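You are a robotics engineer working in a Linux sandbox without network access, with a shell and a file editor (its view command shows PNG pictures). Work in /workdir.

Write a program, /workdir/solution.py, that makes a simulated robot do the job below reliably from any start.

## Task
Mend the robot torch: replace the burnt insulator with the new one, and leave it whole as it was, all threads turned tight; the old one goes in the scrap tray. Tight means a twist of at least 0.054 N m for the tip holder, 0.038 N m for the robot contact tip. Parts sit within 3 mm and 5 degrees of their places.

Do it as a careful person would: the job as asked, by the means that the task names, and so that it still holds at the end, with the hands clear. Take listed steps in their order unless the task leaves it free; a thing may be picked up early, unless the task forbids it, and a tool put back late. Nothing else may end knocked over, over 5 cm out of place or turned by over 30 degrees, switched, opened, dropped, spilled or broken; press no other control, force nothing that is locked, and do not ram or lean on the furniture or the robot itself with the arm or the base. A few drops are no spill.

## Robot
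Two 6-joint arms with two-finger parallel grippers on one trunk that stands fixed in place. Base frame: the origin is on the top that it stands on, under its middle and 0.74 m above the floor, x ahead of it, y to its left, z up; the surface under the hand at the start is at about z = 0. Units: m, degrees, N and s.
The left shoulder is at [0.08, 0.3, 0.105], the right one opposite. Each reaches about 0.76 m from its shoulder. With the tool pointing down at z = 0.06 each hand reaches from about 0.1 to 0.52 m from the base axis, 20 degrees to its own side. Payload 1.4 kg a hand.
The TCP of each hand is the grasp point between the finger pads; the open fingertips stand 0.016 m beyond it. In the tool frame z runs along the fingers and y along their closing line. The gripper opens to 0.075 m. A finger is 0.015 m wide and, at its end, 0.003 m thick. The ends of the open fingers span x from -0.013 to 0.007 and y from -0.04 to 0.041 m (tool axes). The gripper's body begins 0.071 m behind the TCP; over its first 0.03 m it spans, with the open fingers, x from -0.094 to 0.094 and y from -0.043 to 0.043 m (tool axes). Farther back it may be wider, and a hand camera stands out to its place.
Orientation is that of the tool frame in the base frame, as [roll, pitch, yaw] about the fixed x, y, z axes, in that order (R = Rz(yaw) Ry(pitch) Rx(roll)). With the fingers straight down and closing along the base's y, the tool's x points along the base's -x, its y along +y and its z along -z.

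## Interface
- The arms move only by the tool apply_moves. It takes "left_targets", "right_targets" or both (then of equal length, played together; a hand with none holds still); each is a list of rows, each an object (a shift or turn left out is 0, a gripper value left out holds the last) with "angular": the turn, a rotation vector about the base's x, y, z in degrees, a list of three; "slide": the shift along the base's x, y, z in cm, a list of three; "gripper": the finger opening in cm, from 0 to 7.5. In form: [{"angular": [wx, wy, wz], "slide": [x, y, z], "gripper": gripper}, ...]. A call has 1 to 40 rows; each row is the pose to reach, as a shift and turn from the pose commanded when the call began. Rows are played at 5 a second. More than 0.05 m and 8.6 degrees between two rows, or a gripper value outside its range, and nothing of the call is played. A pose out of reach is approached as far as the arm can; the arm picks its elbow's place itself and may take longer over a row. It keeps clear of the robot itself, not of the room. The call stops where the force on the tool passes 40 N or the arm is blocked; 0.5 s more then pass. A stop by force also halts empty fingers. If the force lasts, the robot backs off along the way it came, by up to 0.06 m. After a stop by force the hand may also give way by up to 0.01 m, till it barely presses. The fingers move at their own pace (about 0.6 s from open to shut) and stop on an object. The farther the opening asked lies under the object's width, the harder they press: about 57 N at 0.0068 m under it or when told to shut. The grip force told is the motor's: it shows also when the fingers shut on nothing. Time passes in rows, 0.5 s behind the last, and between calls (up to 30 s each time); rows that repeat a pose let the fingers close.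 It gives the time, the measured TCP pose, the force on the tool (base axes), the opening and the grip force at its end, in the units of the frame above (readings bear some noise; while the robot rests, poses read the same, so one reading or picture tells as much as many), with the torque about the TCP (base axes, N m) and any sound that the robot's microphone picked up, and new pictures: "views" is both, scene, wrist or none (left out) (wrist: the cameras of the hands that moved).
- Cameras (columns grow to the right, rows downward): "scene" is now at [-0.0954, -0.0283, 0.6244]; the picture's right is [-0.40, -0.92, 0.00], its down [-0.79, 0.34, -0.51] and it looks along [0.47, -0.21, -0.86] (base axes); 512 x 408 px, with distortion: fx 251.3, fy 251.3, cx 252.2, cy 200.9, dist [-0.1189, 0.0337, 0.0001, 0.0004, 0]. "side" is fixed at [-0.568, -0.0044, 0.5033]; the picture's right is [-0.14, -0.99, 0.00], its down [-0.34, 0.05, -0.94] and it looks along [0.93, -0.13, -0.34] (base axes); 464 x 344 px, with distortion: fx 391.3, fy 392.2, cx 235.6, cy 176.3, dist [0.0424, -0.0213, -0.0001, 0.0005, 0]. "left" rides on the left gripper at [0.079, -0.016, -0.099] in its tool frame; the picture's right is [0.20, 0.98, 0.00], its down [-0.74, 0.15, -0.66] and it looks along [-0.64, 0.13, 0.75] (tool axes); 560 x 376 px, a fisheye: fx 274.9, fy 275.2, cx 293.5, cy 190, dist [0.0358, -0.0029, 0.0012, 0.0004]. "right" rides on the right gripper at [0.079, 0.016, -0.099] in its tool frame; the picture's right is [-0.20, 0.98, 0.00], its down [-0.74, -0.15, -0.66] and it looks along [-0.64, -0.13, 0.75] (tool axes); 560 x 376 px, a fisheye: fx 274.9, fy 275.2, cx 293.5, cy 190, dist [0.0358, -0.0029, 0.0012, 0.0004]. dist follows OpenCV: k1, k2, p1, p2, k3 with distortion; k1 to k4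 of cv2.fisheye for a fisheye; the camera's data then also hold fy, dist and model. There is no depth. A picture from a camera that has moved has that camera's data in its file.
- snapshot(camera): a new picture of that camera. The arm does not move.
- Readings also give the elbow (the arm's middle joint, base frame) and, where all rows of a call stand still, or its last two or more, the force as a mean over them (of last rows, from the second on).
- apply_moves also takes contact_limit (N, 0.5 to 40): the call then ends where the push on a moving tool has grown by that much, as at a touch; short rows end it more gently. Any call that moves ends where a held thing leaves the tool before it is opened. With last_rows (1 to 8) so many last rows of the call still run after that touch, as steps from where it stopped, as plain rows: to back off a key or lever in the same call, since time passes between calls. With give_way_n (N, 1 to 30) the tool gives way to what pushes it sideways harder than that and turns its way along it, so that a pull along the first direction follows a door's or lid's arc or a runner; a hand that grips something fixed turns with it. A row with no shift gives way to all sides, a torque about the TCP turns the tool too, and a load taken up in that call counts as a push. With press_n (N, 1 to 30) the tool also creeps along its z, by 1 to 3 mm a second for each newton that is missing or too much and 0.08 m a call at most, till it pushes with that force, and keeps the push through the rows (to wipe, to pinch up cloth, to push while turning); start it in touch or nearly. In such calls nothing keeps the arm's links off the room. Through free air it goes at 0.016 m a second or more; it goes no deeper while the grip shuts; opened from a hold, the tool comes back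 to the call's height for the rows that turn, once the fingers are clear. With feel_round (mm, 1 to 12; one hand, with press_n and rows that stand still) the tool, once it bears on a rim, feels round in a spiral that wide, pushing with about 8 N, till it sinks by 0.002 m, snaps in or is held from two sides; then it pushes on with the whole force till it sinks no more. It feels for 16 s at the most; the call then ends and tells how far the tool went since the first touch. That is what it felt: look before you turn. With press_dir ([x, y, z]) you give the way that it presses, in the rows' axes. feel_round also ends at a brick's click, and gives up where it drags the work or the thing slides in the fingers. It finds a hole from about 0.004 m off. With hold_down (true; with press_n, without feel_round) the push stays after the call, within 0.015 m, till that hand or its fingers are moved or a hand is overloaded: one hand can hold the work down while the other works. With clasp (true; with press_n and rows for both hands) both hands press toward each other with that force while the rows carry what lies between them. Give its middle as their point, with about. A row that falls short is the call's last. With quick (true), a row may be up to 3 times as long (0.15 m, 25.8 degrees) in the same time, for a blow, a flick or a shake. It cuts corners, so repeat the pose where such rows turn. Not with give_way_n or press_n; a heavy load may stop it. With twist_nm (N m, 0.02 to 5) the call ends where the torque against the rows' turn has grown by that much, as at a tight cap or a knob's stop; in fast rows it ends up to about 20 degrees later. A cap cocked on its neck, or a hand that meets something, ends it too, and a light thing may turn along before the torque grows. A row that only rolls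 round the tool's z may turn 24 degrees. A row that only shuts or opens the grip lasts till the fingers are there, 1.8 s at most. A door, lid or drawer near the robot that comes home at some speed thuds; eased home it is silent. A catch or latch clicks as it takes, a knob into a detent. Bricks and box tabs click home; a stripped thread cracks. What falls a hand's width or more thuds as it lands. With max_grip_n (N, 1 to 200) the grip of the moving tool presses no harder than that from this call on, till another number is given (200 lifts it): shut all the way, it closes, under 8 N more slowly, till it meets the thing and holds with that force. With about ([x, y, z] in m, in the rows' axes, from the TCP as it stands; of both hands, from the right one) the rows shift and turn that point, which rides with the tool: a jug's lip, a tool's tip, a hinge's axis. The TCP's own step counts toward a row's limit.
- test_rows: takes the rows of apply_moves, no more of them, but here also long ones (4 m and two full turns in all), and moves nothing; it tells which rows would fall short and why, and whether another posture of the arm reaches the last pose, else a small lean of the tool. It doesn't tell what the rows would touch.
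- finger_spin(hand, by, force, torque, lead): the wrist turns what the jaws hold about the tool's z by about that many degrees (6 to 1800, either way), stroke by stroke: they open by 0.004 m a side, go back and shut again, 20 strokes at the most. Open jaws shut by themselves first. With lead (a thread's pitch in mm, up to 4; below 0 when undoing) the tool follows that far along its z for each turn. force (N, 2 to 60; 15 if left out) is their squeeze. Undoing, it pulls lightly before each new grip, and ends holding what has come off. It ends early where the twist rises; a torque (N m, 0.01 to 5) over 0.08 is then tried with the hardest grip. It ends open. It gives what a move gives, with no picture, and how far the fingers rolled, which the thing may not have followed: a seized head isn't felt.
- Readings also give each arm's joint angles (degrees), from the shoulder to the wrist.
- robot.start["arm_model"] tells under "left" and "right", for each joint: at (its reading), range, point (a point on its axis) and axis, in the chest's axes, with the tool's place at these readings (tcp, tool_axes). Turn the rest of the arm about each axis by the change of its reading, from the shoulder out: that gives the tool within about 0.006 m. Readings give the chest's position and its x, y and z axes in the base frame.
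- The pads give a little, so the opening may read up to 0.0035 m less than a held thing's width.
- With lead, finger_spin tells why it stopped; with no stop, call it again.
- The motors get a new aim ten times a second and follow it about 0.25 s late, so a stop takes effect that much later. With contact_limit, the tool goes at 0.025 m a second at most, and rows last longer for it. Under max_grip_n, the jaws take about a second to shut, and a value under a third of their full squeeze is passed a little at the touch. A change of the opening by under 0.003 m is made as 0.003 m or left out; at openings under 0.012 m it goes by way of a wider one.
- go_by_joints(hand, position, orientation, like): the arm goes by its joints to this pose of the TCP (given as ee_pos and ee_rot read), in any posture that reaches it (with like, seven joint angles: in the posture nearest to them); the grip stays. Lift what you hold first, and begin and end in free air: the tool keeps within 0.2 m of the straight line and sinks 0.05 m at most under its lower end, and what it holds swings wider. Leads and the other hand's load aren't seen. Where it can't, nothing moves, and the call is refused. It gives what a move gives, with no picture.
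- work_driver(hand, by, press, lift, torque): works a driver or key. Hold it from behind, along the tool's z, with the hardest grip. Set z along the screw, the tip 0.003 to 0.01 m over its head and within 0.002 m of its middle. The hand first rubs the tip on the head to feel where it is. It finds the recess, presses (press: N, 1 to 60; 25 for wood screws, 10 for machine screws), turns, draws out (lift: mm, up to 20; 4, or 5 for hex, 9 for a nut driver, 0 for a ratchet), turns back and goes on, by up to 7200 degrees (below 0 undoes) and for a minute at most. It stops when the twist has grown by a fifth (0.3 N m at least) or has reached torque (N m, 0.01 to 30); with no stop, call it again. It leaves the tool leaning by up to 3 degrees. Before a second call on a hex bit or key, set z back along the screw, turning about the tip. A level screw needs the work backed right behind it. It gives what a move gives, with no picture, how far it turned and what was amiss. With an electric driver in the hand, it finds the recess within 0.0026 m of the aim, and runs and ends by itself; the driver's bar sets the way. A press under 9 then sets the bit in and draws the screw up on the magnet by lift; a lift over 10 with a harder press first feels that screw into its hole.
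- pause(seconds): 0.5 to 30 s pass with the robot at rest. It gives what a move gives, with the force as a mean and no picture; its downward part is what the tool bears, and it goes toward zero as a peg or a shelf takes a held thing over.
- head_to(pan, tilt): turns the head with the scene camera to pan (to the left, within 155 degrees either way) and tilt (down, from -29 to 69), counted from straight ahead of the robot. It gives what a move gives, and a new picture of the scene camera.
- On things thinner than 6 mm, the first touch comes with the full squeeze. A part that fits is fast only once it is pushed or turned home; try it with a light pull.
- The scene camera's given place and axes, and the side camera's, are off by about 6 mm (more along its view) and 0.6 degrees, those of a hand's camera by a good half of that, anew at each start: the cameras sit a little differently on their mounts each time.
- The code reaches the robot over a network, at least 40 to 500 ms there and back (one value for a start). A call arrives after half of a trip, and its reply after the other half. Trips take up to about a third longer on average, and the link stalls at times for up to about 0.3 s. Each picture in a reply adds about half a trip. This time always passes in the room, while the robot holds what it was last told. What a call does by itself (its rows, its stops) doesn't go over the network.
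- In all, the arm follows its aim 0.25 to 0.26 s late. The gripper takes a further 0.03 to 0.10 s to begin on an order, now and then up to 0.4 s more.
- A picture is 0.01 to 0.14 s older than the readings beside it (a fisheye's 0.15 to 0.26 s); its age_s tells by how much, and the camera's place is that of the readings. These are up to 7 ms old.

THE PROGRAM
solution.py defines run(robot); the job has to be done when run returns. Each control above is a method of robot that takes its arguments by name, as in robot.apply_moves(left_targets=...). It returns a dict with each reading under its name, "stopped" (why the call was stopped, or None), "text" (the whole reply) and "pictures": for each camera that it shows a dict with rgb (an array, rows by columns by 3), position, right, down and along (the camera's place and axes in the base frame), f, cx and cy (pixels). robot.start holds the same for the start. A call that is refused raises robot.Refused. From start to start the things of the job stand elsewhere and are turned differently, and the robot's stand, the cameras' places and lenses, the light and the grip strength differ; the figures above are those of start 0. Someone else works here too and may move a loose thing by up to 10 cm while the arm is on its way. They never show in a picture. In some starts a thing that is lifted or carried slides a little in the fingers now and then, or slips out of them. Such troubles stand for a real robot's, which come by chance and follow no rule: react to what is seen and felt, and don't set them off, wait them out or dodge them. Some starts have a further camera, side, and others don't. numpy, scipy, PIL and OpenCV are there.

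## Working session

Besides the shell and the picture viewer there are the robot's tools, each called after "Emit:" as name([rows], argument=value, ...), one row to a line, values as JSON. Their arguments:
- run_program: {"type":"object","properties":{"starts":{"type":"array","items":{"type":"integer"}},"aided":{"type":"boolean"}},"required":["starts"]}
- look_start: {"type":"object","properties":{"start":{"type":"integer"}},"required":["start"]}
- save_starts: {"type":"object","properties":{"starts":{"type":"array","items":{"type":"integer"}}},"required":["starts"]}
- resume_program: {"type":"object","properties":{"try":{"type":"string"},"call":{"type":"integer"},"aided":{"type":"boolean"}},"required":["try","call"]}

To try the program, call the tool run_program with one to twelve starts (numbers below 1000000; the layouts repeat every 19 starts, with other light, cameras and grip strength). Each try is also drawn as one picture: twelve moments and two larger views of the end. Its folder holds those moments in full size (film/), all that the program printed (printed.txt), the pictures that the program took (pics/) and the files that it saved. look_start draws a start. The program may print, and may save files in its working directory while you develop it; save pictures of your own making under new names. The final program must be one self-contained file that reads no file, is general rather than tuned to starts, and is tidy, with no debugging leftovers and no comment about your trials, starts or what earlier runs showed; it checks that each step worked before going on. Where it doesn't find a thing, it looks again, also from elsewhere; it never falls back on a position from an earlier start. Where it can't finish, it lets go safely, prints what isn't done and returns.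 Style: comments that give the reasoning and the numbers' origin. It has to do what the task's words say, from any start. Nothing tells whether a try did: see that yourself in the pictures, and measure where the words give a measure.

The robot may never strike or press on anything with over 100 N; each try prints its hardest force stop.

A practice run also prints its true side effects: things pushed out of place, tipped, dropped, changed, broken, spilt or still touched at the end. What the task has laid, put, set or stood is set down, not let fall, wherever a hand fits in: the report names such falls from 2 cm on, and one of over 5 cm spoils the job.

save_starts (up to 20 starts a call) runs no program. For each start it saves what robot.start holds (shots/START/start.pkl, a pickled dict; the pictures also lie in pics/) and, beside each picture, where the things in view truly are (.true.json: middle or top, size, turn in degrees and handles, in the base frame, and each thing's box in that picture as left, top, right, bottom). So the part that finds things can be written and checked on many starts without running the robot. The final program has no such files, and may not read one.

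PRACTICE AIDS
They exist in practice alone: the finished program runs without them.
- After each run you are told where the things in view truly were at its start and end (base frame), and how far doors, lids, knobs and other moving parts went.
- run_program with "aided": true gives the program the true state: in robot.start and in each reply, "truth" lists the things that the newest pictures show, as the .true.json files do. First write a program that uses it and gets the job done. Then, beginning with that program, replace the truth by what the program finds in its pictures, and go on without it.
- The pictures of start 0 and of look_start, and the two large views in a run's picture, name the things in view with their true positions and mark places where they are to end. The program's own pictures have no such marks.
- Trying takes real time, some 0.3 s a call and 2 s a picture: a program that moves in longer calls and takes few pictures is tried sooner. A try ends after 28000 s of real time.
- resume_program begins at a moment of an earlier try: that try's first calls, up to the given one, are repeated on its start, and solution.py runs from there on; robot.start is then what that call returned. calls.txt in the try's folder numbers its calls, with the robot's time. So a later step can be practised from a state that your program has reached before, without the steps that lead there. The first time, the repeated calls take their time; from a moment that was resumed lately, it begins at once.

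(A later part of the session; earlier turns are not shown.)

```bash
cd /workdir && cat src/e_room.py
```

```text
# ---------------------------------------------------------------- the things

class Part:
    """A round part of the torch. Lengths are given in mm, from pictures of the parts, and kept in m.

    `band` is the stretch of it that has its colour, `seat` the height of its foot on the whole torch,
    `mouth` that of the edge that it must pass on its way there and `over` the top of what it goes onto.
    The fingertips hold it `pinch` above its foot, where it is `across` wide, with `squeeze` newtons.
    """

    def __init__(self, name, colour, shape, squeeze, **lengths):
        self.name, self.colour, self.shape, self.squeeze = name, colour, shape, squeeze
        for key, length in lengths.items():
            setattr(self, key, np.multiply(length, MM))


RING = Shape([(0, 10, 12, 10)], [(12, 10, "far"), (12, 6.5, "all"), (0, 10, "near")])
RING_SIZES = dict(radius=10, height=12, band=(1, 11), seat=70, mouth=82, over=82, pinch=3, across=20)
BURNT = Part("burnt insulator", "dark", RING, 15, **RING_SIZES)
FRESH = Part("new insulator", "red", RING, 15, **RING_SIZES)
NOZZLE = Part("nozzle", "copper",
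              Shape([(1, 13.35, 6, 13.35), (11, 14, 20, 14), (25, 13.35, 62, 13.35), (66, 13.35, 94, 10.2)],
                    [(94, 10.2, "far"), (0, 13.35, "near")]),
              40, radius=14, height=94, band=(8, 80), seat=48, mouth=112, over=140, pinch=44, across=26.7)
DIFFUSER = Part("diffuser", "white", Shape([(0, 10, 18, 10)], [(18, 10, "far"), (18, 6.5, "all"), (0, 10, "near")]),
                15, radius=10, height=18, band=(1, 17), seat=94, mouth=134, over=140, pinch=4, across=20)
# The tip stays in its holder: 9 mm of thread, a hexagon 17 across and 12 high, a neck, and the tip from 40 up.
HOLDER = Part("tip holder", "copper",
              Shape([(24, 6.1, 38, 6.1), (41, 6, 59, 6), (61, 5.7, 67, 3.4)], [(67, 3.4, "far"), (40, 6.05, "near")]),
              25, radius=10, height=67, band=(42, 64), seat=73, mouth=82, over=82, pinch=12.5, across=17)
TRAY_AREA, TRAY_FLOOR = 0.011, 0.004


def colours(view):
    """Masks of a picture's colours, judged against the grey table top so that the light drops out."""
    if not hasattr(view, "colours"):
        rgb = cv2.GaussianBlur(view.rgb.astype(np.float32), (0, 0), 0.8) + 1
        h, w = rgb.shape[:2]
        grid = np.dstack(np.meshgrid(np.arange(w), np.arange(h)))
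        free = view.shows(grid, 0) & ~view.hidden
        level = np.log(rgb)
        tint = level[..., [0, 2]] - level[..., 1:2]
        spots = view.on_plane(grid[::4, ::4], 0.0)
        table = (free & (np.abs(tint).max(2) < 0.16) & (rgb[..., 1] > 45))[::4, ::4]
        table &= np.linalg.norm(spots - [0.25, 0.0, 0.0], axis=2) < 0.55
        grey = np.median(level[::4, ::4][table], 0) if table.sum() > 20 else np.log([110.0] * 3)
        r, g, b = np.moveaxis(level - grey, 2, 0)
        hue, rich, light = np.degrees(np.arctan2(g - b, r - g)), np.hypot(r - g, g - b), np.exp(g)
        # Measured hues: insulator 11, nozzle and tip 42 to 46, brass 70, tray 78; their richness is 0.65 and more.
        masks = {"red": (np.abs(hue) < 26) & (rich > 0.5) & (r > -1.2),
                 "copper": (hue > 28) & (hue < 57) & (rich > 0.52) & (r > -1.2),
                 "yellow": (hue > 68) & (hue < 95) & (rich > 0.9) & (r > -0.4),
                 "white": (light > 1.35) & (rich < 0.3),
                 "dark": (light < 0.55) & (rich < 0.5) & (r > g),
                 "table": (rich < 0.11) & (light > 0.58) & (light < 1.45)}
        view.colours = {name: mask & free for name, mask in masks.items()}
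        view.colours["seen"] = free
    return view.colours


def looked_up(view, mask, points):
    """The mask's value at the pixels of points; False outside the picture."""
    pixels = view.pixels(points)
    inside = view.shows(pixels, 1) & ((points - view.p) @ view.R[:, 2] > 0.5 * np.linalg.norm(points - view.p, axis=-1))
    u, v = np.moveaxis(np.where(inside[..., None], np.round(pixels), 0).astype(int), -1, 0)
    return mask[v, u] & inside


def blobs(view, colour, z, area):
    """Patches of a colour with about this area (m2), with table round them: their places at height z, best first.

    The table round them tells the real parts from those printed on the leaflet.
    """
    masks = colours(view)
    _, _, stats, middles = cv2.connectedComponentsWithStats(masks[colour].astype(np.uint8))
    around = np.array([heading(a) * r for a in range(0, 360, 15) for r in np.sqrt(area) + np.array([0.01, 0.025, 0.04])])
    found = []
    for pixels, middle in zip(stats[1:, cv2.CC_STAT_AREA], middles[1:]):
        point = view.on_plane(middle, z)
        size = pixels * (norm(point - view.p) / view.focal[0]) ** 2 / area
        if 0.15 < size < 3 and norm(point[:2]) < 0.8:
            ring = at_height(point, 0.0) + around
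            bare = looked_up(view, masks["table"], ring).sum() / (looked_up(view, masks["seen"], ring).sum() + 5)
            if bare > 0.2:
                found.append((min(size, 1 / size) * min(bare, 0.5), point))
    return [point for _, point in sorted(found, key=lambda f: -f[0])]


def square_of_shifts(half, step):
    line = np.arange(-half, half + step / 2, step)
    return np.array([(x, y, 0.0) for x in line for y in line])


def part_blobs(view, part, z):
    """Where a part standing at height z may have its foot."""
    area = 2 * part.radius * max(np.ptp(part.band) * 0.8, 2 * part.radius)
    return [at_height(point, z) for point in blobs(view, part.colour, z + part.band.mean(), area)]


def coloured(view, part, foot, axis=UP):
    """The share of the part's visible middle line that has its colour."""
    middle = foot + np.linspace(*part.band, 9)[:, None] * axis
    toward = unit(np.cross(axis, np.cross(view.p - foot, axis)))
    points = np.vstack([middle + toward * part.across * f for f in (0.1, 0.3)])
    masks = colours(view)
    return looked_up(view, masks[part.colour], points).sum() / (looked_up(view, masks["seen"], points).sum() + 1)


def sight(views, part, foot, half):
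    """The foot of a part that stands upright within `half` of there, at that height; None if it doesn't."""
    shifts = square_of_shifts(half, max(0.7 * MM, half / 20))
    foot = foot + shifts[search_shape(views, part.shape, foot, shifts).argmax()]
    x, _, share = fit_shape(views, part.shape, lambda x: (foot + x * MM, UP), [3, 3, 0.6])
    foot = foot + x * MM
    return foot if share > 0.5 and np.mean([coloured(view, part, foot) for view in views]) > 0.3 else None


def silhouette(view, foot, axis, radius, height):
    """A mask of a cylinder in a picture."""
    out = unit(np.cross(axis, [0.3, 0.9, 0.1]))
    circle = turn(np.arange(0, 360, 30.0)[:, None] * axis) @ out * radius
    points = np.vstack([foot + circle, foot + axis * height + circle])
    mask = np.zeros(view.rgb.shape[:2], np.uint8)
    if ((points - view.p) @ view.R[:, 2]).min() > 0.01:
        cv2.fillConvexPoly(mask, cv2.convexHull(np.round(view.pixels(points)).astype(np.int32)), 1)
    return mask > 0


class Room:
    """What the hand must keep clear of: upright posts, points on tall things, and a map of the bare table."""

    CELL = 4 * MM
    CORNER = np.array([-0.2, -0.8])
    LOW = 0.027  # whatever covers the table is taken to be as high as the tray,
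    CLAMP, CLAMP_REACH = 0.05, 0.125  # but near the torch as high as its clamp

    def __init__(self):
        self.cells = np.dstack([*np.meshgrid(np.arange(260.0), np.arange(400.0), indexing="ij"), np.zeros((260, 400))])
        self.cells[..., :2] = self.CORNER + self.cells[..., :2] * self.CELL
        self.bare = np.zeros((260, 400), bool)
        self.posts = {}  # name: (foot, radius, top)
        self.cloud = None
        self.to_low = self.to_clamp = np.zeros((260, 400))

    def add_points(self, points):
        """Keep the calibration's points that lie on something tall, such as the leaflet. Lone ones are mismatches."""
        points = points[(points[:, 2] > 0.06) & (np.linalg.norm((points - self.posts["torch"][0])[:, :2], axis=1) > 0.07)]
        if len(points) > 2:
            points = points[cKDTree(points).query(points, 3)[0][:, 2] < 0.03]
        self.cloud = cKDTree(points) if len(points) else None

    def add_views(self, views):
        """Where these pictures show the table steeply enough, it is bare if one of them says so."""
        seen, bare = np.zeros_like(self.bare), np.zeros_like(self.bare)
        for view in views:
            masks = colours(view)
            grain = np.ones((7, 7) if view.fisheye else (5, 5), np.uint8)
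            # The loose insulator is kept as a post; thin grey strips are the torch's steel, not the table.
            table = masks["table"] | (cv2.dilate(masks["red"].astype(np.uint8), np.ones((9, 9), np.uint8)) > 0)
            table = cv2.morphologyEx(table.astype(np.uint8), cv2.MORPH_OPEN, grain) > 0
            behind = ~masks["seen"] | getattr(view, "carried", False)
            for foot, radius, top in self.posts.values():
                behind |= silhouette(view, at_height(foot, 0.0), UP, radius + 4 * MM, top + 4 * MM) & ~table
            behind = cv2.dilate(behind.astype(np.uint8), grain) > 0
            steep = np.linalg.norm((self.cells - view.p)[..., :2], axis=2) < 2 * view.p[2]
            seen |= steep & looked_up(view, ~behind, self.cells)
            bare |= steep & looked_up(view, table, self.cells)
        covered = cv2.morphologyEx((seen & ~bare).astype(np.uint8), cv2.MORPH_OPEN, np.ones((2, 2), np.uint8)) > 0
        self.bare = np.where(seen | bare, ~covered, self.bare)
        near = np.linalg.norm((self.cells - self.posts["torch"][0])[..., :2], axis=2) < self.CLAMP_REACH
        self.to_low = distance_transform_edt(self.bare) * self.CELL
        self.to_clamp = distance_transform_edt(self.bare | ~near) * self.CELL

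    def on_map(self, values, points):
        return sample(values, ((points[..., :2] - self.CORNER) / self.CELL)[..., ::-1])

    def gaps(self, points, ignore=()):
        """Each point's distance from the nearest thing; 0 inside it."""
        above = lambda top: np.maximum(points[..., 2] - top, 0)
        gap = np.minimum(np.hypot(self.on_map(self.to_low, points), above(self.LOW)),
                         np.hypot(self.on_map(self.to_clamp, points), above(self.CLAMP)))
        for name, (foot, radius, top) in self.posts.items():
            if name not in ignore:
                beside = np.maximum(np.linalg.norm((points - foot)[..., :2], axis=-1) - radius, 0)
                gap = np.minimum(gap, np.hypot(beside, above(top)))
        if self.cloud is not None:
            gap = np.minimum(gap, np.maximum(self.cloud.query(points, distance_upper_bound=0.1)[0] - 0.02, 0))
        return gap


def hand_points(opening):
    """Points all over the hand, in its frame: fingers that widen to their rail, the body and the camera's bracket."""
    points = []
    for z in (16, 8, 0, -10, -20, -30, -42, -54):
        back, thick = np.interp(z, (-54, -38, 16), (-92, -56, -7)), np.interp(z, (-54, -12, 16), (25, 8, 3))
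        points += [(x, side * (opening / MM / 2 + y), z) for x in np.linspace(back, 7, int((7 - back) / 15) + 2)
                   for side in (-1, 1) for y in (0, thick)]
    points += [(x, y, -66) for x in np.linspace(-94, 94, 13) for y in np.linspace(-52, 52, 8)]
    points += [(x, y, z) for x in (-94, -45, 0, 50, 105) for y in (-52, -17, 17, 52) for z in (-95, -130)]
    return np.array(points) * MM
```

```bash
cd /workdir && cat src/f_job.py
```

```text
# ---------------------------------------------------------------- the job

class Hold:
    """How a part sits between the fingers: the tool's lean when the part is upright, and its foot in the tool frame."""

    PINCH = np.array([1.0, 0.0, 15.5]) * MM  # the middle of the fingertips' edges

    def __init__(self, part, lean, foot=None):
        self.part, self.lean = part, lean
        self.axis = tool_axes(0, lean).T @ UP
        # Leaning lowers one corner of the fingertips, 4.5 mm from their middle.
        self.foot = self.PINCH - self.axis * (part.pinch + 4.5 * MM * abs(self.axis[0])) if foot is None else foot

    def pose(self, foot, yaw):
        """The tool's pose that stands the part on this point."""
        R = tool_axes(yaw, self.lean)
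        return foot - R @ self.foot, R

    def points(self):
        circle = turn(np.arange(0, 360, 60.0)[:, None] * self.axis) @ [0.0, self.part.radius, 0.0]
        return np.vstack([self.foot + self.axis * z + circle for z in np.linspace(0, self.part.height, 4)])


class Job:
    SPREAD = 14 * MM  # how much wider than a part the fingers open
    PITCH = 1.25 * MM  # the holder's thread, M8
    FREE = 4 * MM  # how far above its seat the holder rests when its thread is out
    # Viewpoints for the calibration, round the nozzle: outward, leftward, height, yaw, lean, the lean's direction.
    # They move every joint both ways and keep the fingertips 2 cm above the nozzle.
    VIEWPOINTS = [(-0.03, 0.0, 0.19, 0, 20, 0), (-0.08, 0.06, 0.20, -35, 25, -20), (0.03, 0.09, 0.22, -70, 30, -10),
                  (0.0, 0.04, 0.185, -75, 12, 0), (-0.12, 0.0, 0.24, 0, 25, 0), (-0.10, -0.02, 0.18, 10, 5, 0),
                  (-0.08, -0.06, 0.20, 35, 25, 25), (0.0, -0.04, 0.185, 75, 12, 0), (0.03, -0.09, 0.22, 70, 30, 10),
                  (0.0, 0.0, 0.26, 0, 35, 0), (-0.04, 0.02, 0.185, -20, 35, 15), (-0.02, -0.01, 0.185, 20, 20, -20)]

    def __init__(self, robot):
        self.robot = robot
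        self.room = Room()
        self.hand = self.hold = self.torch = self.tray = None
        self.feet = {}  # where each part's foot is, while it is not in the hand
        self.flats = None  # a yaw at which the fingers meet flats of the holder's hexagon

    # ------------------------------------------------------------ moving about

    def outward(self, point):
        return bearing(point - self.hand.chain.foot)

    def clearance(self, p, R, opening, ignore=(), carried=None):
        """The least gap between the hand, in any of these poses, and the room."""
        points = hand_points(opening)
        tips = points[:, 2] > -0.015
        if carried is not None:
            points, tips = np.vstack([points, carried.points()]), np.r_[tips, [True] * 24]
        points = np.atleast_2d(p)[:, None] + points @ np.reshape(R, (-1, 3, 3)).transpose(0, 2, 1)
        return min(self.room.gaps(points, ignore).min(), points[:, ~tips, 2].min())

    def travel(self, p, R, opening=None):
        """Go up, across and down to a pose, no higher than it takes to pass everything by 18 mm."""
        hand = self.hand
        p0, R0 = hand.pose()
        best = (-1.0, None)
        for z in np.arange(max(p0[2], p[2]), 0.3, 0.015):
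            ends = [(at_height(a, z), hand.leant(at_height(a, z), A)) for a, A in ((p0, R0), (p, R))]
            if any(A is None for _, A in ends):
                continue
            up, down = hand.line(*ends[0], 0.02), hand.line(p, R, 0.015, start=ends[1])
            qa, qb = (hand.joints_for(*end)[0] for end in ends)
            rows = max(norm(ends[1][0] - ends[0][0]) / 0.025, norm(turn_of(ends[1][1] @ ends[0][1].T)) / 7.5)
            across = np.linspace(qa, qb, int(rows) + 2)
            path = np.vstack([up[:-1], across, down])
            if np.isfinite(path).all():
                gap = self.clearance(*hand.pose(across), max(hand.width, opening or 0), carried=self.hold)
                best = max(best, (gap, path), key=lambda option: option[0] - 1e-3 * (option[1] is path))
                if gap > 0.018:
                    break
        if best[0] < 0.004:
            raise Trouble("there is no clear way for the hand")
        stopped = hand.follow(best[1], opening=opening)
        self.check_grip()
        if stopped:
            raise Trouble(f"the arm was stopped on its way ({stopped})")

    def check_grip(self):
        if self.hold is not None and self.hand.width < 0.5 * self.hold.part.across:
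            part = self.hold.part
            self.feet[part] = at_height(self.held_foot(), 0.0)
            self.hold = None
            raise Astray(f"the {part.name} left the fingers")

    def held_foot(self):
        p, R = self.hand.pose()
        return p + R @ self.hold.foot

    def best_yaw(self, hold, foot, rise, ignore, yaws=None):
        """(merit, yaw) for taking or leaving a part at this foot and `rise` above it; the merit is mostly clearance."""
        out = self.outward(foot)
        yaws = out + (np.arange(-105, 106, 15.0) if yaws is None else wrap(np.asarray(yaws, float) - out))
        p, R = (np.array(a) for a in zip(*[hold.pose(foot, yaw) for yaw in yaws]))
        q = self.hand.joints_for(p - 3 * MM * UP, R) + self.hand.joints_for(p + rise * UP, R)
        opening = hold.part.across + self.SPREAD
        options = [(min(self.clearance(p[k], R[k], opening, ignore), 0.02) - 2e-5 * abs(yaws[k] - out), yaws[k])
                   for k in np.flatnonzero(np.isfinite(q[:, 0]))]
        return max(options, default=(-1.0, out))

    # ------------------------------------------------------------ looking

    def look(self):
        view = self.hand.look()
        if self.hold is not None:
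            part = self.hold.part
            view.carried = silhouette(view, view.tool_p + view.tool_R @ (self.hold.foot - 0.01 * self.hold.axis),
                                      view.tool_R @ self.hold.axis, part.radius + 4 * MM, part.height + 0.015)
        return view

    def look_at(self, point, distance, aside=0.0, ignore=()):
        """A picture with the fingers pointing at a point, from about `aside` degrees off the arm's own direction."""
        hand = self.hand
        for more, other, lean in itertools.product((0.0, 0.03, 0.06, 0.1), (0, -20, 20, -45, 45), (8, 20, 35)):
            R = tool_axes(self.outward(point) + aside + other, lean)
            p = point - (distance + more) * R[:, 2]
            sight_line = np.linspace(p + R @ hand.camera()[0], point, 30)
            if (hand.reaches(p, R) and self.clearance(p, R, hand.width, carried=self.hold) > 0.012
                    and self.room.gaps(sight_line[sight_line[:, 2] > Room.CLAMP], ignore).min(initial=1) > 0):
                self.travel(p, R)
                return self.look()
        raise Trouble("there is no place to look from")

    def scene(self, pan=None):
        reply = self.robot.snapshot(camera="scene") if pan is None else self.robot.head_to(pan=float(pan), tilt=60.0)
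        return View(reply["pictures"]["scene"])

    def look_around(self):
        """Pictures from one place after another, with the arm and the head swung both ways."""
        yield self.scene()
        for swing in (40, -40, 0, 75, -75):
            yaw = self.outward(self.torch) + swing
            p, R = self.hand.chain.foot + 0.2 * heading(yaw) + 0.21 * UP, tool_axes(yaw, 15)
            if self.hand.reaches(p, R) and self.clearance(p, R, self.hand.width, carried=self.hold) > 0.02:
                self.travel(p, R)
                yield self.look()
            yield self.scene(bearing(self.torch) - swing / 2)

    def note(self, part, foot):
        """Keep where a part is. Off the torch it is one more post; on it, it makes the torch higher."""
        self.room.posts.pop(part, None)
        self.feet.pop(part, None)
        if foot is not None:
            self.feet[part] = foot
            if not self.on_torch(part):
                self.room.posts[part] = (foot, part.radius, foot[2] + part.height)
        tops = [foot[2] + other.height for other, foot in self.feet.items() if self.on_torch(other)]
        self.room.posts["torch"] = (self.torch, NOZZLE.radius, max(tops + [HOLDER.mouth]))

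    def on_torch(self, part):
        return self.feet[part][2] > 0.04 and norm((self.feet[part] - self.torch)[:2]) < 0.01

    def survey(self):
        """Find the torch, calibrate the arm on its side of the table, and find the new insulator and the tray."""
        scenes = [View(self.robot.start["pictures"]["scene"])]
        pan = self.robot.start["head pan, tilt"][0]
        for swing in (0, 25, -25, 50, -50, None):
            found = part_blobs(scenes[-1], NOZZLE, NOZZLE.seat)
            if found:
                break
            if swing is None:
                raise Trouble("the torch was not found")
            scenes.append(self.scene(pan + swing))
        self.torch = at_height(found[0], 0.0)
        hand = self.hand = Hand(self.robot, "left" if self.torch[1] > 0 else "right")
        p, R = hand.pose()
        hand.move(at_height(p, 0.195), hand.leant(at_height(p, 0.205), R), opening=0.075)
        out, views = self.outward(self.torch), []
        for ahead, left, z, yaw, lean, toward in self.VIEWPOINTS:
            p = self.torch + ahead * heading(out) + left * heading(out + 90) + z * UP
            R = hand.leant(p, tool_axes(out + yaw, lean, out + toward))
            if R is not None:
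                q = hand.joints_for(p, R)[0]
                hand.follow(np.linspace(hand.q, q, int(np.abs(q - hand.q).max() / 7) + 2)[1:])
                views.append(hand.look())
                if abs(left) > 0.08:
                    scenes.append(self.scene())
        points = calibrate(hand, views)[0]

        # The arm's own frame is off by up to a centimetre and a degree or so: stand it by the nozzle's axis.
        foot = sight(views, NOZZLE, at_height(self.torch, NOZZLE.seat), 0.035)
        if foot is None:
            raise Trouble("the hand's camera did not find the nozzle")
        x = fit_shape(views, NOZZLE.shape, lambda x: (foot + x[:3] * MM, turn([*x[3:], 0]) @ UP), [5, 5, 5, 2, 2])[0]
        R = turn([*x[3:], 0]).T
        t = at_height(self.torch, NOZZLE.seat) - R @ (foot + x[:3] * MM)
        hand.chain.shift(R, t)
        for view in views:
            hand.place(view)

        for part in (NOZZLE, DIFFUSER, HOLDER, BURNT):
            self.note(part, at_height(self.torch, part.seat))
        other = Hand(self.robot, "right" if hand.side == "left" else "left")
        # The robot itself: the head's pole on its foot, both arms' bases, and the idle hand.
        self.room.posts.update(pole=(np.zeros(3), 0.025, 0.7), socket=(np.zeros(3), 0.06, 0.03),
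                               base=(hand.chain.foot, 0.05, 0.25), plate=(hand.chain.foot, 0.11, 0.01),
                               far_base=(other.chain.foot, 0.1, 0.4), idle=(other.pose()[0], 0.11, 0.4))
        self.room.add_points(points @ R.T + t)
        self.room.add_views(scenes)
        self.room.add_views(views)
        pictures = itertools.chain(scenes[::-1], self.look_around())
        while self.tray is None or FRESH not in self.feet:
            view = next(pictures, None)
            if view is None:
                raise Trouble("the tray was not found" if self.tray is None else "the new insulator was not found")
            if self.tray is None:
                self.tray = next(iter(blobs(view, "yellow", 0.012, TRAY_AREA)), None)
            if FRESH not in self.feet:
                self.note(FRESH, next(iter(part_blobs(view, FRESH, 0.0)), None))

    def locate(self, part):
        """Find a part that stands on the table: where it was, else anywhere. Returns two close pictures of it."""
        z = self.feet[part][2]
        places = itertools.chain([self.feet[part]], (f for view in self.look_around() for f in part_blobs(view, part, z)))
        for foot in itertools.islice(places, 10):
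            self.note(part, foot)
            views = []
            for aside in (-30, 30, -30):
                views.append(self.look_at(self.feet[part] + part.height * UP, 0.045, aside, (part,)))
                for guess in [self.feet[part]] + part_blobs(views[-1], part, z):
                    foot = sight(views[-1:], part, guess, 0.014)
                    if foot is not None:
                        break
                if foot is None:
                    break
                if norm(foot - self.feet[part]) > 0.02:
                    views = []
                self.note(part, at_height(foot, z))
                if len(views) == 2:
                    return views
        self.note(part, None)
        raise Trouble(f"the {part.name} was not found")

    def check_hold(self):
        """Look at the part in the fingers, and take over its new place if it has slid. Returns the picture."""
        view, hold = self.look(), self.hold
        self.check_grip()
        p, R, shape = view.tool_p, view.tool_R, hold.part.shape

        def changed(x):
            axis = Hold(hold.part, hold.lean + x[2]).axis
            pivot = hold.foot + hold.axis * hold.part.pinch
            return Hold(hold.part, hold.lean + x[2], pivot - axis * (hold.part.pinch - x[0] * MM) + [x[1] * MM, 0, 0])

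        def placed(x):
            new = changed(x)
            return p + R @ new.foot + R[:, 1] * x[3] * MM, R @ new.axis

        x, doubt, share = fit_shape([view], shape, placed, [3, 1, 3, 0.4])
        self.seen_hold = (x, doubt, share)
        return view

    # ------------------------------------------------------------ taking and leaving

    def choose_hold(self, part, foot):
        """The lean and yaw to take a part with: clear of its neighbours, and with reach enough at the torch."""
        options = []
        for lean in (0,) if part is HOLDER else (6, 10, 14, 18, 24, 32, 40):
            hold = Hold(part, lean)
            if self.hand.reaches(*hold.pose(at_height(self.torch, part.over + 0.012), self.outward(self.torch))):
                yaws = self.flats + np.arange(0, 360, 60) if part is HOLDER else None
                rise = part.over + 0.008 - foot[2] if self.on_torch(part) else 0.025
                merit, yaw = self.best_yaw(hold, foot, rise, self.underneath(part), yaws)
                options.append((merit - 1e-4 * lean, yaw, hold))
        merit, yaw, hold = max(options, key=lambda option: option[0], default=(-1.0, 0.0, None))
        if merit < -0.002:
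            raise Trouble(f"the hand has no room to take the {part.name}")
        return hold, yaw

    def underneath(self, part):
        """The posts that the fingers are meant to straddle at a part."""
        return ("torch",) if self.on_torch(part) else (part, DIFFUSER) if part is HOLDER else (part,)

    def reach_for(self, part):
        """Bring the open fingers round a part. Returns the hold that they will have, and their yaw."""
        hand = self.hand
        views = [] if self.on_torch(part) else self.locate(part)
        if views:
            self.room.add_views(views)
< truncated lines 285-359 >
...)
        merit = (np.minimum(np.min([away(o) for o in others], 0), 0.135) + 2 * np.minimum(bare, 0.05)
                 - 0.1 * away(self.torch))
        for k in np.argsort(-merit)[:60]:
            room, yaw = self.best_yaw(hold, grid[k], 0.04, ())
            if hold.part is DIFFUSER:
                room = min(room, self.best_yaw(Hold(HOLDER, 0), grid[k] + 0.009 * UP, 0.03, ())[0])
            if bare[k] > 0.03 and room > 0.008:
                return grid[k], yaw
        raise Trouble(f"there is no free place for the {hold.part.name}")

    def park(self):
        """Stand the held part on the table."""
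        part = self.hold.part
        for _ in range(4):
            spot, yaw = self.free_spot(self.hold)
            self.travel(*self.hold.pose(spot + 0.04 * UP - 0.025 * heading(yaw), yaw))
            self.room.add_views([self.check_hold()])
            if self.room.gaps(spot[None])[0] > 0.025:
                break
        else:
            raise Trouble(f"there is no free place for the {part.name}")
        self.bring(spot + 0.02 * UP, yaw, 0.015)
        self.stand_down(spot, yaw)
        self.step_back(0.025)
        foot = sight([self.look()], part, self.feet[part], 6 * MM)
        if foot is None:
            raise Astray(f"the {part.name} did not stay standing")
        self.note(part, at_height(foot, 0.0))

    def insert(self, axis, mouth, rest, yaw):
        """Feed the held part over or into an edge at height `mouth`, and down to `rest`, pressing a few newtons."""
        hand = self.hand
        offsets = [np.zeros(3)] * 2 + [r * MM * heading(yaw + a) for r, n in ((1.2, 6), (2.4, 10))
                                       for a in np.arange(n) * 360 / n]
        for offset in offsets:
            above = at_height(axis + offset, mouth + 2.5 * MM)
            self.bring(above, yaw, 0.005)
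            hand.settle(*self.hold.pose(above, yaw), self.hold.foot, tries=3 if offset.any() else 6)
            self.bring(at_height(above, mouth - 6 * MM), yaw, 0.0015, free=False)
            if self.held_foot()[2] < mouth - 2.5 * MM:
                break
        else:
            raise Astray(f"the {self.hold.part.name} did not go in")
        axis = axis + offset / 2
        for press in np.array([2.5, 6] if self.hold.part is not NOZZLE else [0, 10, 17, 24, 30]) * MM:
            self.bring(at_height(axis, rest - press), yaw, 0.004, free=False)
            if self.held_foot()[2] < rest + 0.7 * MM and (self.hold.part is not NOZZLE or press > 0.02):
                break
        foot = self.held_foot()
        self.bring(foot - 1.5 * MM * UP, yaw, 0.01, free=False)
        return foot[2]

    def put_on(self, yaws=None):
        """Put the held part on the torch. The holder only comes to rest on its thread, and stays in the fingers."""
        part = self.hold.part
        rest = part.seat + (self.FREE if part is HOLDER else 0.0)
        yaw = self.best_yaw(self.hold, at_height(self.torch, rest), part.over + 0.008 - rest, ("torch",), yaws)[1]
        self.travel(*self.hold.pose(at_height(self.torch, part.over + 0.009), yaw))
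        self.check_hold()
        if part.over > part.mouth:
            above = at_height(self.torch, part.over + 0.004)
            self.bring(above, yaw)
            self.hand.settle(*self.hold.pose(above, yaw), self.hold.foot, 1.2 * MM)
        height = self.insert(self.torch, part.mouth, rest, yaw)
        if part is not HOLDER:
            self.let_go(at_height(self.torch, height))
            self.step_back(0.02)
            self.check_seat(part)

    def check_seat(self, part):
        """Measure in a picture how high a part sits on the torch."""
        view = self.look()
        foot = at_height(self.torch, part.seat)
        shifts = np.arange(-3, 20, 0.5)[:, None] * MM * UP
        foot = foot + shifts[search_shape([view], part.shape, foot, shifts).argmax()]
        x, _, share = fit_shape([view], part.shape, lambda x: (foot + x * MM, UP), [0.4, 0.4, 3])
        foot = at_height(self.torch, foot[2] + x[2] * MM)
        self.seen_seat = (foot[2] - part.seat, share, coloured(view, part, foot))
        self.note(part, at_height(self.torch, part.seat))

    def scrap(self):
        """Set the held part down in the middle of the tray."""
        places = itertools.chain([self.tray], (p for view in self.look_around()
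                                               for p in blobs(view, "yellow", 0.012, TRAY_AREA)))
        for place in itertools.islice(places, 8):
            for _ in range(3):
                view = self.look_at(at_height(place, 0.01), 0.12)
                yellow = looked_up(view, colours(view)["yellow"], self.room.cells + 0.012 * UP)
                depth = distance_transform_edt(cv2.morphologyEx(yellow.astype(np.uint8), cv2.MORPH_CLOSE, np.ones((5, 5))))
                if depth.max() * Room.CELL < 0.015:
                    break
                middle = self.room.cells[depth > 0.8 * depth.max()].mean(0)
                shift, place = norm((middle - place)[:2]), middle
                if depth.max() * Room.CELL > 0.032 and shift < 0.04:
                    self.tray = at_height(place, TRAY_FLOOR)
                    return self.into_tray()
        raise Trouble("the tray was not found")

    def into_tray(self):
        part = self.hold.part
        # The map counts the tray as solid, so the hand's room is judged with the part on its rim.
        merit, yaw = self.best_yaw(self.hold, self.tray + 0.03 * UP, 0.01, ())
        lean = self.hold.lean
        while not self.hand.reaches(*self.hold.pose(self.tray - 3 * MM * UP, yaw)) and self.hold.lean < lean + 20:
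            self.hold = Hold(part, self.hold.lean + 3, self.hold.foot)
        self.travel(*self.hold.pose(self.tray + 0.045 * UP, yaw))
        view = self.check_hold()
        ring = self.tray + np.array([0.022 * heading(a) for a in range(0, 360, 20)])
        seen = looked_up(view, colours(view)["seen"] & ~view.carried, ring)
        if looked_up(view, colours(view)["yellow"], ring)[seen].sum() < 0.7 * seen.sum():
            return self.scrap()
        self.stand_down(self.tray, yaw)
        self.step_back(0.03)
        self.look()
        self.room.posts.pop(part, None)

    # ------------------------------------------------------------ the threads

    def arc(self, hold, z0, z1, yaw0, yaw1):
        """Joint angles that turn the hand about the torch's axis, with the held foot going from z0 to z1."""
        f = np.linspace(0, 1, int(abs(yaw1 - yaw0) / 7.5) + 2)[1:]
        poses = [hold.pose(at_height(self.torch, z0 + k * (z1 - z0)), yaw0 + k * (yaw1 - yaw0)) for k in f]
        path = self.hand.joints_for(*(np.array(a) for a in zip(*poses)), margin=0.0)
        if not np.isfinite(path).all():
            raise Trouble("the wrist cannot turn that far")
        return path

    def present_yaw(self):
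        out = self.outward(self.torch)
        return out + wrap(self.hand.yaw() - out)

    def regrip(self, hold, z, yaw, squeeze):
        """Open just clear of the hexagon's corners, turn to a yaw, and shut again."""
        if self.hand.width < hold.part.across + 6 * MM:
            self.hand.grip(hold.part.across + 10 * MM)
        self.hand.follow(self.arc(hold, z, z, self.present_yaw(), yaw))
        self.hand.grip(0.0, squeeze)

    def stroke_ends(self):
        """Two yaws on the flats, half a turn apart, about the arm's own direction."""
        low = self.outward(self.torch) - 120
        low += (self.flats - low) % 60
        return low, low + 180

    def unscrew(self):
        """Turn the holder out, tip and all, in half turns, and lift it clear."""
        hand, hold, z = self.hand, Hold(HOLDER, 0), HOLDER.seat
        out = self.outward(self.torch)
        self.travel(*hold.pose(at_height(self.torch, z + 0.015), out + 20), opening=HOLDER.across + self.SPREAD)
        hand.move(*hold.pose(at_height(self.torch, z), out + 20), 0.005, contact_limit=10)
        # The fingers shut 2 mm further on the flats than on the corners; three light grips tell where the flats are.
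        wave = 0.0
        for yaw in out + np.array([20, 0, -20]):
            self.regrip(hold, z, yaw, 8)
            wave -= hand.width * np.exp(6j * np.radians(yaw))
        self.flats = np.degrees(np.angle(wave)) / 6
        low, high = self.stroke_ends()
        for stroke in range(14):
            self.regrip(hold, z, low, HOLDER.squeeze)
            if not -3.5 * MM < hand.width - HOLDER.across < 3 * MM:
                raise Trouble("the fingers did not close on the tip holder")
            z0, z = z, min(z + self.PITCH / 2, HOLDER.seat + self.FREE)
            gripped = hand.pose()[0][2]
            hand.follow(self.arc(hold, z0, z, low, high), free=False)
            if stroke >= 4:
                # A pull of about 6 N: a free holder follows it.
                hand.move(*hold.pose(at_height(self.torch, z + 7 * MM), high), 0.003, free=False)
                if hand.pose()[0][2] - gripped > 4 * MM:
                    self.hold = Hold(HOLDER, 0, hold.foot + UP * (gripped - hold.pose(at_height(self.torch, z0), low)[0][2]))
                    self.note(HOLDER, None)
                    self.bring(at_height(self.torch, HOLDER.over + 0.008), high, free=False)
                    return
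        raise Trouble("the tip holder did not come out")

    def nest(self):
        """Stand the held holder in the parked diffuser, whose bore takes its thread with 2 mm to spare."""
        self.locate(DIFFUSER)
        foot = self.feet[DIFFUSER]
        rest = at_height(foot, DIFFUSER.height - 9 * MM)
        yaw = self.best_yaw(self.hold, rest, 0.03, (DIFFUSER,))[1]
        self.travel(*self.hold.pose(at_height(foot, DIFFUSER.height + 0.012), yaw))
        self.check_hold()
        self.insert(foot, DIFFUSER.height, rest[2], yaw)
        self.let_go(at_height(self.held_foot(), rest[2]))
        self.step_back(0.025)
        foot = sight([self.look()], HOLDER, self.feet[HOLDER], 6 * MM)
        if foot is None:
            raise Astray("the tip holder did not stay standing")
        self.note(HOLDER, at_height(foot, rest[2]))

    def twist(self, hold, z, lag, most):
        """Turn clockwise in small steps till the wrist stays `lag` degrees behind its aim. Returns whether it did.

        The wrist's angle is a far finer gauge than its torque reading: 0.14 N m a degree beyond 0.45 of friction.
        """
        hand, start = self.hand, self.present_yaw()
        for yaw in np.arange(start - 3, start - most, -3):
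            q = self.arc(hold, z, z, yaw, yaw)[-1]
            hand.send([q + hand.sag + np.sign(q - hand.q) * Hand.FRICTION * [1, 1, 1, 1, 1, 0]] * 2)
            if abs(hand.aim[5] - hand.sag[5] - hand.q[5]) > lag:
                hand.follow([hand.q], free=False)
                return True
        return False

    def screw_in(self):
        """Put the held holder in and turn it home."""
        hand, hold, z = self.hand, Hold(HOLDER, 0), HOLDER.seat + self.FREE
        self.put_on([self.outward(self.torch) + 85])
        self.let_go(at_height(self.torch, z))
        for stroke in range(14):
            low, high = self.stroke_ends()
            self.regrip(hold, z, high, HOLDER.squeeze)
            z0, z = z, max(z - self.PITCH / 2, HOLDER.seat)
            # A light push makes the thread catch.
            press = 2.5 * MM if stroke < 2 else 0.0
            snug = hand.follow(self.arc(hold, z0 - press, z - press, high, low), free=False, twist_nm=0.05)
            self.flats = hand.yaw()
            if snug:
                # The last stretch takes 0.1 N m and ends at a hard stop. 2.3 degrees are 0.26 N m; twice that does no harm.
                self.regrip(hold, z, self.stroke_ends()[1], 40)
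                tight = self.twist(hold, z, 2.3, 60)
                self.flats = hand.yaw()
                if tight:
                    break
        else:
            raise Trouble("the tip holder did not come tight")
        hand.grip(HOLDER.across + self.SPREAD)
        self.note(HOLDER, at_height(self.torch, HOLDER.seat))

    def tighten_tip(self):
        """The tip was never undone; a twist of about 0.13 N m on it makes sure that it is tight."""
        hand, hold = self.hand, Hold(HOLDER, 0)
        z = HOLDER.seat + 33 * MM  # brings the fingertips 5 mm above the tip's foot
        yaw = self.outward(self.torch) + 40
        hand.move(*hold.pose(at_height(self.torch, z), self.present_yaw()), 0.008)
        self.check_seat(HOLDER)
        for _ in range(8):
            self.regrip(hold, z, yaw, 25)
            tight = self.twist(hold, z, 1.4, 80)
            hand.grip(HOLDER.across + self.SPREAD)
            if tight:
                return
        raise Trouble("the contact tip did not come tight")

    # ------------------------------------------------------------ the whole

    def shift(self, part, take, leave):
        """Take a part and leave it somewhere, going after it again if it strays."""
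        for _ in range(4):
            try:
                take()
                return leave()
            except Astray as trouble:
                print(f"{trouble}; trying again")
                raise
        raise Trouble(f"the {part.name} kept going astray")

    def steps(self):
        return [("find the torch and the parts", self.survey),
                ("take off the nozzle", lambda: self.shift(NOZZLE, lambda: self.take(NOZZLE), self.park)),
                ("take off the diffuser", lambda: self.shift(DIFFUSER, lambda: self.take(DIFFUSER), self.park)),
                ("unscrew the tip holder", lambda: self.shift(HOLDER, self.unscrew, self.nest)),
                ("put the burnt insulator in the tray", lambda: self.shift(BURNT, lambda: self.take(BURNT), self.scrap)),
                ("fit the new insulator", lambda: self.shift(FRESH, lambda: self.take(FRESH), self.put_on)),
                ("screw in the tip holder", lambda: self.shift(HOLDER, lambda: self.take(HOLDER), self.screw_in)),
                ("tighten the contact tip", self.tighten_tip),
                ("fit the diffuser", lambda: self.shift(DIFFUSER, lambda: self.take(DIFFUSER), self.put_on)),
                ("push on the nozzle", lambda: self.shift(NOZZLE, lambda: self.take(NOZZLE), self.put_on))]

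    def withdraw(self):
        """Set down what the hand holds, and raise it clear."""
        if self.hand is None:
            return
        if self.hold is not None:
            self.park()
        self.hand.grip(0.06)
        self.step_back(max(0.19 - self.hand.pose()[0][2], 0.0))


def run(robot):
    job = Job(robot)
    steps = job.steps()
    try:
        while steps:
            steps[0][1]()
            steps.pop(0)
        print("The torch is mended.")
    except (Trouble, robot.Refused) as trouble:
        print(f"Stopped: {trouble}. Not done: {'; '.join(name for name, _ in steps)}.")
    try:
        job.withdraw()
    except (Trouble, robot.Refused) as trouble:
        print(f"The hand could not be cleared: {trouble}.")
```

```bash
cd /workdir && cat dev/x.py dev/build.py dev/show.py
```

```text
# ---- dev helpers: logging round the real program
import pickle, copy, time, traceback, sys
np.set_printoptions(precision=2,suppress=True,linewidth=190)
class Rec:
    def __init__(s,robot,n=0): s._r=robot; s.n=n; s.start=robot.start; s.Refused=robot.Refused; s.last=robot.start
    def __getattr__(s,k):
        f=getattr(s._r,k)
        def g(**kw):
            r=f(**kw); s.n+=1; s.last=r
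            extra=[l for l in r['text'].split('\n') if l.startswith(('heard','stopped')) or 'short' in l]
            if extra: print(f"    ![{s.n}] t={r.get('t')} {extra}")
            return r
        return g
def slim(w): return {k:v for k,v in w.__dict__.items() if k not in ('tones','colours')}
def load_views(path):
    out=[]
    for d in pickle.load(open(path,'rb')):
        v=View.__new__(View); v.__dict__.update(d); out.append(v)
    return out
def truth(r,name):
    for t in r.get('truth',[]) or []:
        if name in t['name'] and 'centre' in t: return t
PARTS={p.name:p for p in (NOZZLE,DIFFUSER,HOLDER,BURNT,FRESH)}
class Pk(pickle.Pickler):
    def persistent_id(s,o):
        if isinstance(o,Part): return 'P'+o.name
        if isinstance(o,Rec): return 'R'
        if isinstance(o,type) and o in (Job,Hand,Chain,Room,Hold,View): return 'C'+o.__name__
def unpickle(path,robot=None):
    class U(pickle.Unpickler):
        def persistent_load(s,k): return robot if k=='R' else PARTS[k[1:]] if k[0]=='P' else globals()[k[1:]]
    return U(open(path,'rb')).load()
LOG=[]; VIEWS=[]; DEV={}
def _wrap(cls,name,after):
    f=getattr(cls,name)
    def g(self,*a,**k):
        r=f(self,*a,**k); after(self,r,*a,**k); return r
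    setattr(cls,name,g)
def _sent(h,r,aims,opening=None,**o):
    LOG.append(dict(n=h.robot.n,t=h.reply['t'],aim=np.array(aims[-1]),q=h.q.copy(),p=h.pose()[0],sag=h.sag.copy(),F=h.force,T=h.torque,w=h.width,o=o,opening=opening,stop=r))
_wrap(Hand,'send',_sent)
def _looked(h,v):
    v.n=h.robot.n; v.truth=h.robot.last.get('truth'); j=DEV.get('job'); v.stage=DEV.get('stage')
    v.held=None if j is None or j.hold is None else (j.hold.part.name,j.hold.lean,j.hold.foot.copy()); VIEWS.append(v)
_wrap(Hand,'look',_looked)
def at(j): return f"[{j.robot.n}|{j.hand.reply['t']:.0f}s]"
def tt(j,part):
    t=truth(j.robot.last,{'nozzle':'nozzle','diffuser':'diffuser'}.get(part.name,part.name))
    return '' if not t else f" *{t['centre']} y{t['yaw']} t{t['tilt']}"
def _hold(j,v):
    x,d,s=j.seen_hold; print(f"  {at(j)} hold {j.hold.part.name} x={x} +-{d[:3]} share {s:.2f} foot {j.held_foot()*1000}{tt(j,j.hold.part)}")
_wrap(Job,'check_hold',_hold)
_wrap(Job,'check_seat',lambda j,r,part: print(f"  {at(j)} seat {part.name} dz={j.seen_seat[0]*1000:.1f} share {j.seen_seat[1]:.2f} colour {j.seen_seat[2]:.2f}{tt(j,part)}"))
_wrap(Job,'close_on',lambda j,r,hold: print(f"  {at(j)} grip {hold.part.name} w={j.hand.width*1000:.1f} lean {j.hold.lean:.1f} yaw {wrap(j.hand.yaw()-j.outward(j.hand.pose()[0])):.0f} dfoot {(j.hold.foot-hold.foot)*1000} at {j.held_foot()*1000}"))
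_wrap(Job,'let_go',lambda j,r,foot: print(f"  {at(j)} let go at {foot*1000}"))
_wrap(Job,'insert',lambda j,r,axis,mouth,rest,yaw: print(f"  {at(j)} inserted dz={(r-rest)*1000:.1f} dxy={(j.held_foot()-axis)[:2]*1000}"))
_wrap(Job,'twist',lambda j,r,hold,z,lag,most: print(f"  {at(j)} twist {r} lags",np.array([abs(e['aim'][5]-e['sag'][5]-e['q'][5]) for e in LOG[-14:]]).round(1)))
_wrap(Job,'unscrew',lambda j,r: print(f"  {at(j)} unscrewed flats {j.flats%60:.1f} w={j.hand.width*1000:.1f} dfoot {(j.hold.foot-Hold(HOLDER,0).foot)*1000}"))
def _surveyed(j,r):
    t=truth(j.robot.start,'nozzle')
    print(f"  {at(j)} offset {j.hand.offset} mount {j.hand.mount} torch {j.torch*1000} {t and t['centre']} cloud {j.room.cloud and j.room.cloud.n}")
_wrap(Job,'survey',_surveyed)
_steps=Job.steps
def _logged_steps(job):
    def step(k,name,f):
        def g():
            DEV['stage']=k; DEV['job']=job
            if job.hand is not None:
                reply,job.hand.reply=job.hand.reply,None
                with open(f'{k}.ck','wb') as o: Pk(o).dump((job.robot.n,job.__dict__))
                job.hand.reply=reply
            print(f"{k} {name} (call {job.robot.n}, real {time.time()-DEV['t0']:.0f}s)"); sys.stdout.flush()
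            try: f()
            except Exception: print(traceback.format_exc()[-900:]); raise
        return name,g
    return [step(k,*s) for k,s in enumerate(_steps(job))][DEV.get('first',0):DEV.get('last',99)]
Job.steps=_logged_steps
_run=run
def run(robot):
    DEV['t0']=time.time(); robot=Rec(robot)
    if DEV.get('resume'):
        robot.n,state=unpickle('/workdir/runs/%s/%d.ck'%(DEV['resume'],DEV['first']),robot)
        def init(job,r): job.__dict__.update(state); job.hand.reply=robot.start
        Job.__init__=init
    try: _run(robot)
    finally:
        pickle.dump(LOG,open('send.pkl','wb')); pickle.dump([slim(v) for v in VIEWS],open('all.views','wb'))
        print(f"end real {time.time()-DEV['t0']:.0f}s")
import sys,glob
src=''.join(open(f).read() for f in sorted(glob.glob('/workdir/src/*.py')))
open('/workdir/dev/core.py','w').write(src)
for e in sys.argv[1:]: src+='\n'+open(e).read()
open('/workdir/solution.py','w').write(src)
import sys; sys.path.insert(0,'/workdir/dev')
exec(open('/workdir/dev/core.py').read()); exec(open('/workdir/dev/x.py').read())
def crop(v,point,w=110,h=150,k=3,marks=()):
    m=np.round(v.pixels(point)).astype(int); im=cv2.resize(v.rgb[...,::-1],None,fx=k,fy=k,interpolation=cv2.INTER_CUBIC)
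    for px,col in marks:
        for p in px: cv2.circle(im,tuple(np.round(p*k+(k-1)/2).astype(int)),1,col,-1)
    m=np.clip(m,0,np.array(v.rgb.shape[1::-1])-1)
    im=cv2.copyMakeBorder(im,h*k,h*k,w*k,w*k,0); out=im[(m[1]+h-h//2)*k:(m[1]+h-h//2+h)*k,(m[0]+w-w//2)*k:(m[0]+w-w//2+w)*k]
    return np.ascontiguousarray(out[::-1,::-1] if v.fisheye else out)
def sheet(ims,cols,path='/workdir/pics/a.png'):
    ims=list(ims)+[np.zeros_like(ims[0])]*(-len(ims)%cols)
    cv2.imwrite(path,np.vstack([np.hstack(ims[i:i+cols]) for i in range(0,len(ims),cols)]))
```

```bash
cd /workdir && sed -n 278,365p src/f_job.py
```

```text
    def reach_for(self, part):
        """Bring the open fingers round a part. Returns the hold that they will have, and their yaw."""
        hand = self.hand
        views = [] if self.on_torch(part) else self.locate(part)
        if views:
            self.room.add_views(views)
        hold, yaw = self.choose_hold(part, self.feet[part])
        self.travel(*hold.pose(self.feet[part] + 0.015 * UP, yaw), opening=part.across + self.SPREAD)
        if views:
            views.append(self.look())
            foot = sight(views[-1:], part, self.feet[part], 3 * MM)
            foot = None if foot is None else sight(views, part, self.feet[part], 2 * MM)
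            if foot is None:
                raise Astray(f"the {part.name} has been moved")
            self.note(part, foot)
        p, R = hold.pose(self.feet[part], yaw)
        if hand.move(p, R, 0.005, contact_limit=10):
            raise Astray(f"the fingers met something on their way to the {part.name}")
        hand.settle(p, R, Hold.PINCH, 0.7 * MM)
        return hold, yaw

    def close_on(self, hold):
        """Shut the fingers on a part, and work out its place in them from where the arm has come to rest."""
        hand, part = self.hand, hold.part
        hand.grip(0.0, part.squeeze)
        if not -3.5 * MM < hand.width - part.across < 2 * MM:
            hand.grip(part.across + self.SPREAD)
            raise Astray(f"the fingers did not close on the {part.name}")
        p, R = hand.pose()
        up = R.T @ UP
        self.hold = Hold(part, np.degrees(np.arctan2(-up[0], -up[2])), R.T @ (self.feet[part] - p) * [1, 0, 1])
        self.note(part, None)

    def bring(self, foot, yaw, step=0.004, **options):
        """Move the held part's foot to a point. Returns how far above it the foot has stayed."""
        self.hand.move(*self.hold.pose(foot, yaw), step, **options)
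        self.check_grip()
        return self.held_foot()[2] - foot[2]

    def take(self, part):
        """Grip a part and lift it clear of what it stands on."""
        hold, yaw = self.reach_for(part)
        foot = self.feet[part]
        height = part.over + 0.007 if self.on_torch(part) else foot[2] + 0.02
        self.close_on(hold)
        if part is NOZZLE and foot[2] > 0.04:
            # The push fit lets go at about 17 N, and the arm is about 1 N/mm stiff.
            if self.bring(foot + 0.035 * UP, yaw, free=False) < -0.012:
                raise Trouble("the nozzle did not come off")
        self.bring(at_height(foot, height), yaw, 0.007, free=False)

    def let_go(self, foot):
        part, self.hold = self.hold.part, None
        self.hand.grip(part.across + self.SPREAD)
        self.note(part, foot)
        if part is HOLDER:
            self.flats = self.hand.yaw()

    def step_back(self, rise):
        """Raise the open hand."""
        p, R = self.hand.pose()
        p = p + rise * UP
        leant = self.hand.leant(p, R)
        self.hand.move(p, R if leant is None else leant, 0.008)

    def stand_down(self, spot, yaw):
        """Lower the held part till it bears on something (the arm stays behind its aim), and let go of it."""
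        self.bring(spot + 3 * MM * UP, yaw, 0.005)
        for depth in np.arange(3, 16, 3) * MM:
            if self.bring(spot - depth * UP, yaw, 0.002, free=False) > 1.5 * MM:
                break
        self.let_go(at_height(self.held_foot(), spot[2]))

    def free_spot(self, hold):
        """A bare place and a yaw to stand the held part, near the torch but out of the way of all later moves."""
        grid = np.array([self.hand.chain.foot + r * heading(self.outward(self.torch) + a)
                         for r in np.arange(0.16, 0.39, 0.012) for a in np.arange(-75, 76, 3)])
        away = lambda point: np.linalg.norm((grid - point)[:, :2], axis=1)
        others = [self.tray, self.torch, np.zeros(3)] + [f for part, f in self.feet.items() if not self.on_torch(part)]
        # The hand reaches 0.11 m out from what it holds; 5 cm of bare table is room for the fingers.
        bare = self.room.gaps(grid)
        merit = (np.minimum(np.min([away(o) for o in others], 0), 0.135) + 2 * np.minimum(bare, 0.05)
                 - 0.1 * away(self.torch))
        for k in np.argsort(-merit)[:60]:
            room, yaw = self.best_yaw(hold, grid[k], 0.04, ())
            if hold.part is DIFFUSER:
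                room = min(room, self.best_yaw(Hold(HOLDER, 0), grid[k] + 0.009 * UP, 0.03, ())[0])
```

```bash
cd /workdir && python3 dev/build.py dev/x.py && wc -l solution.py
```

```text
1616 solution.py
```

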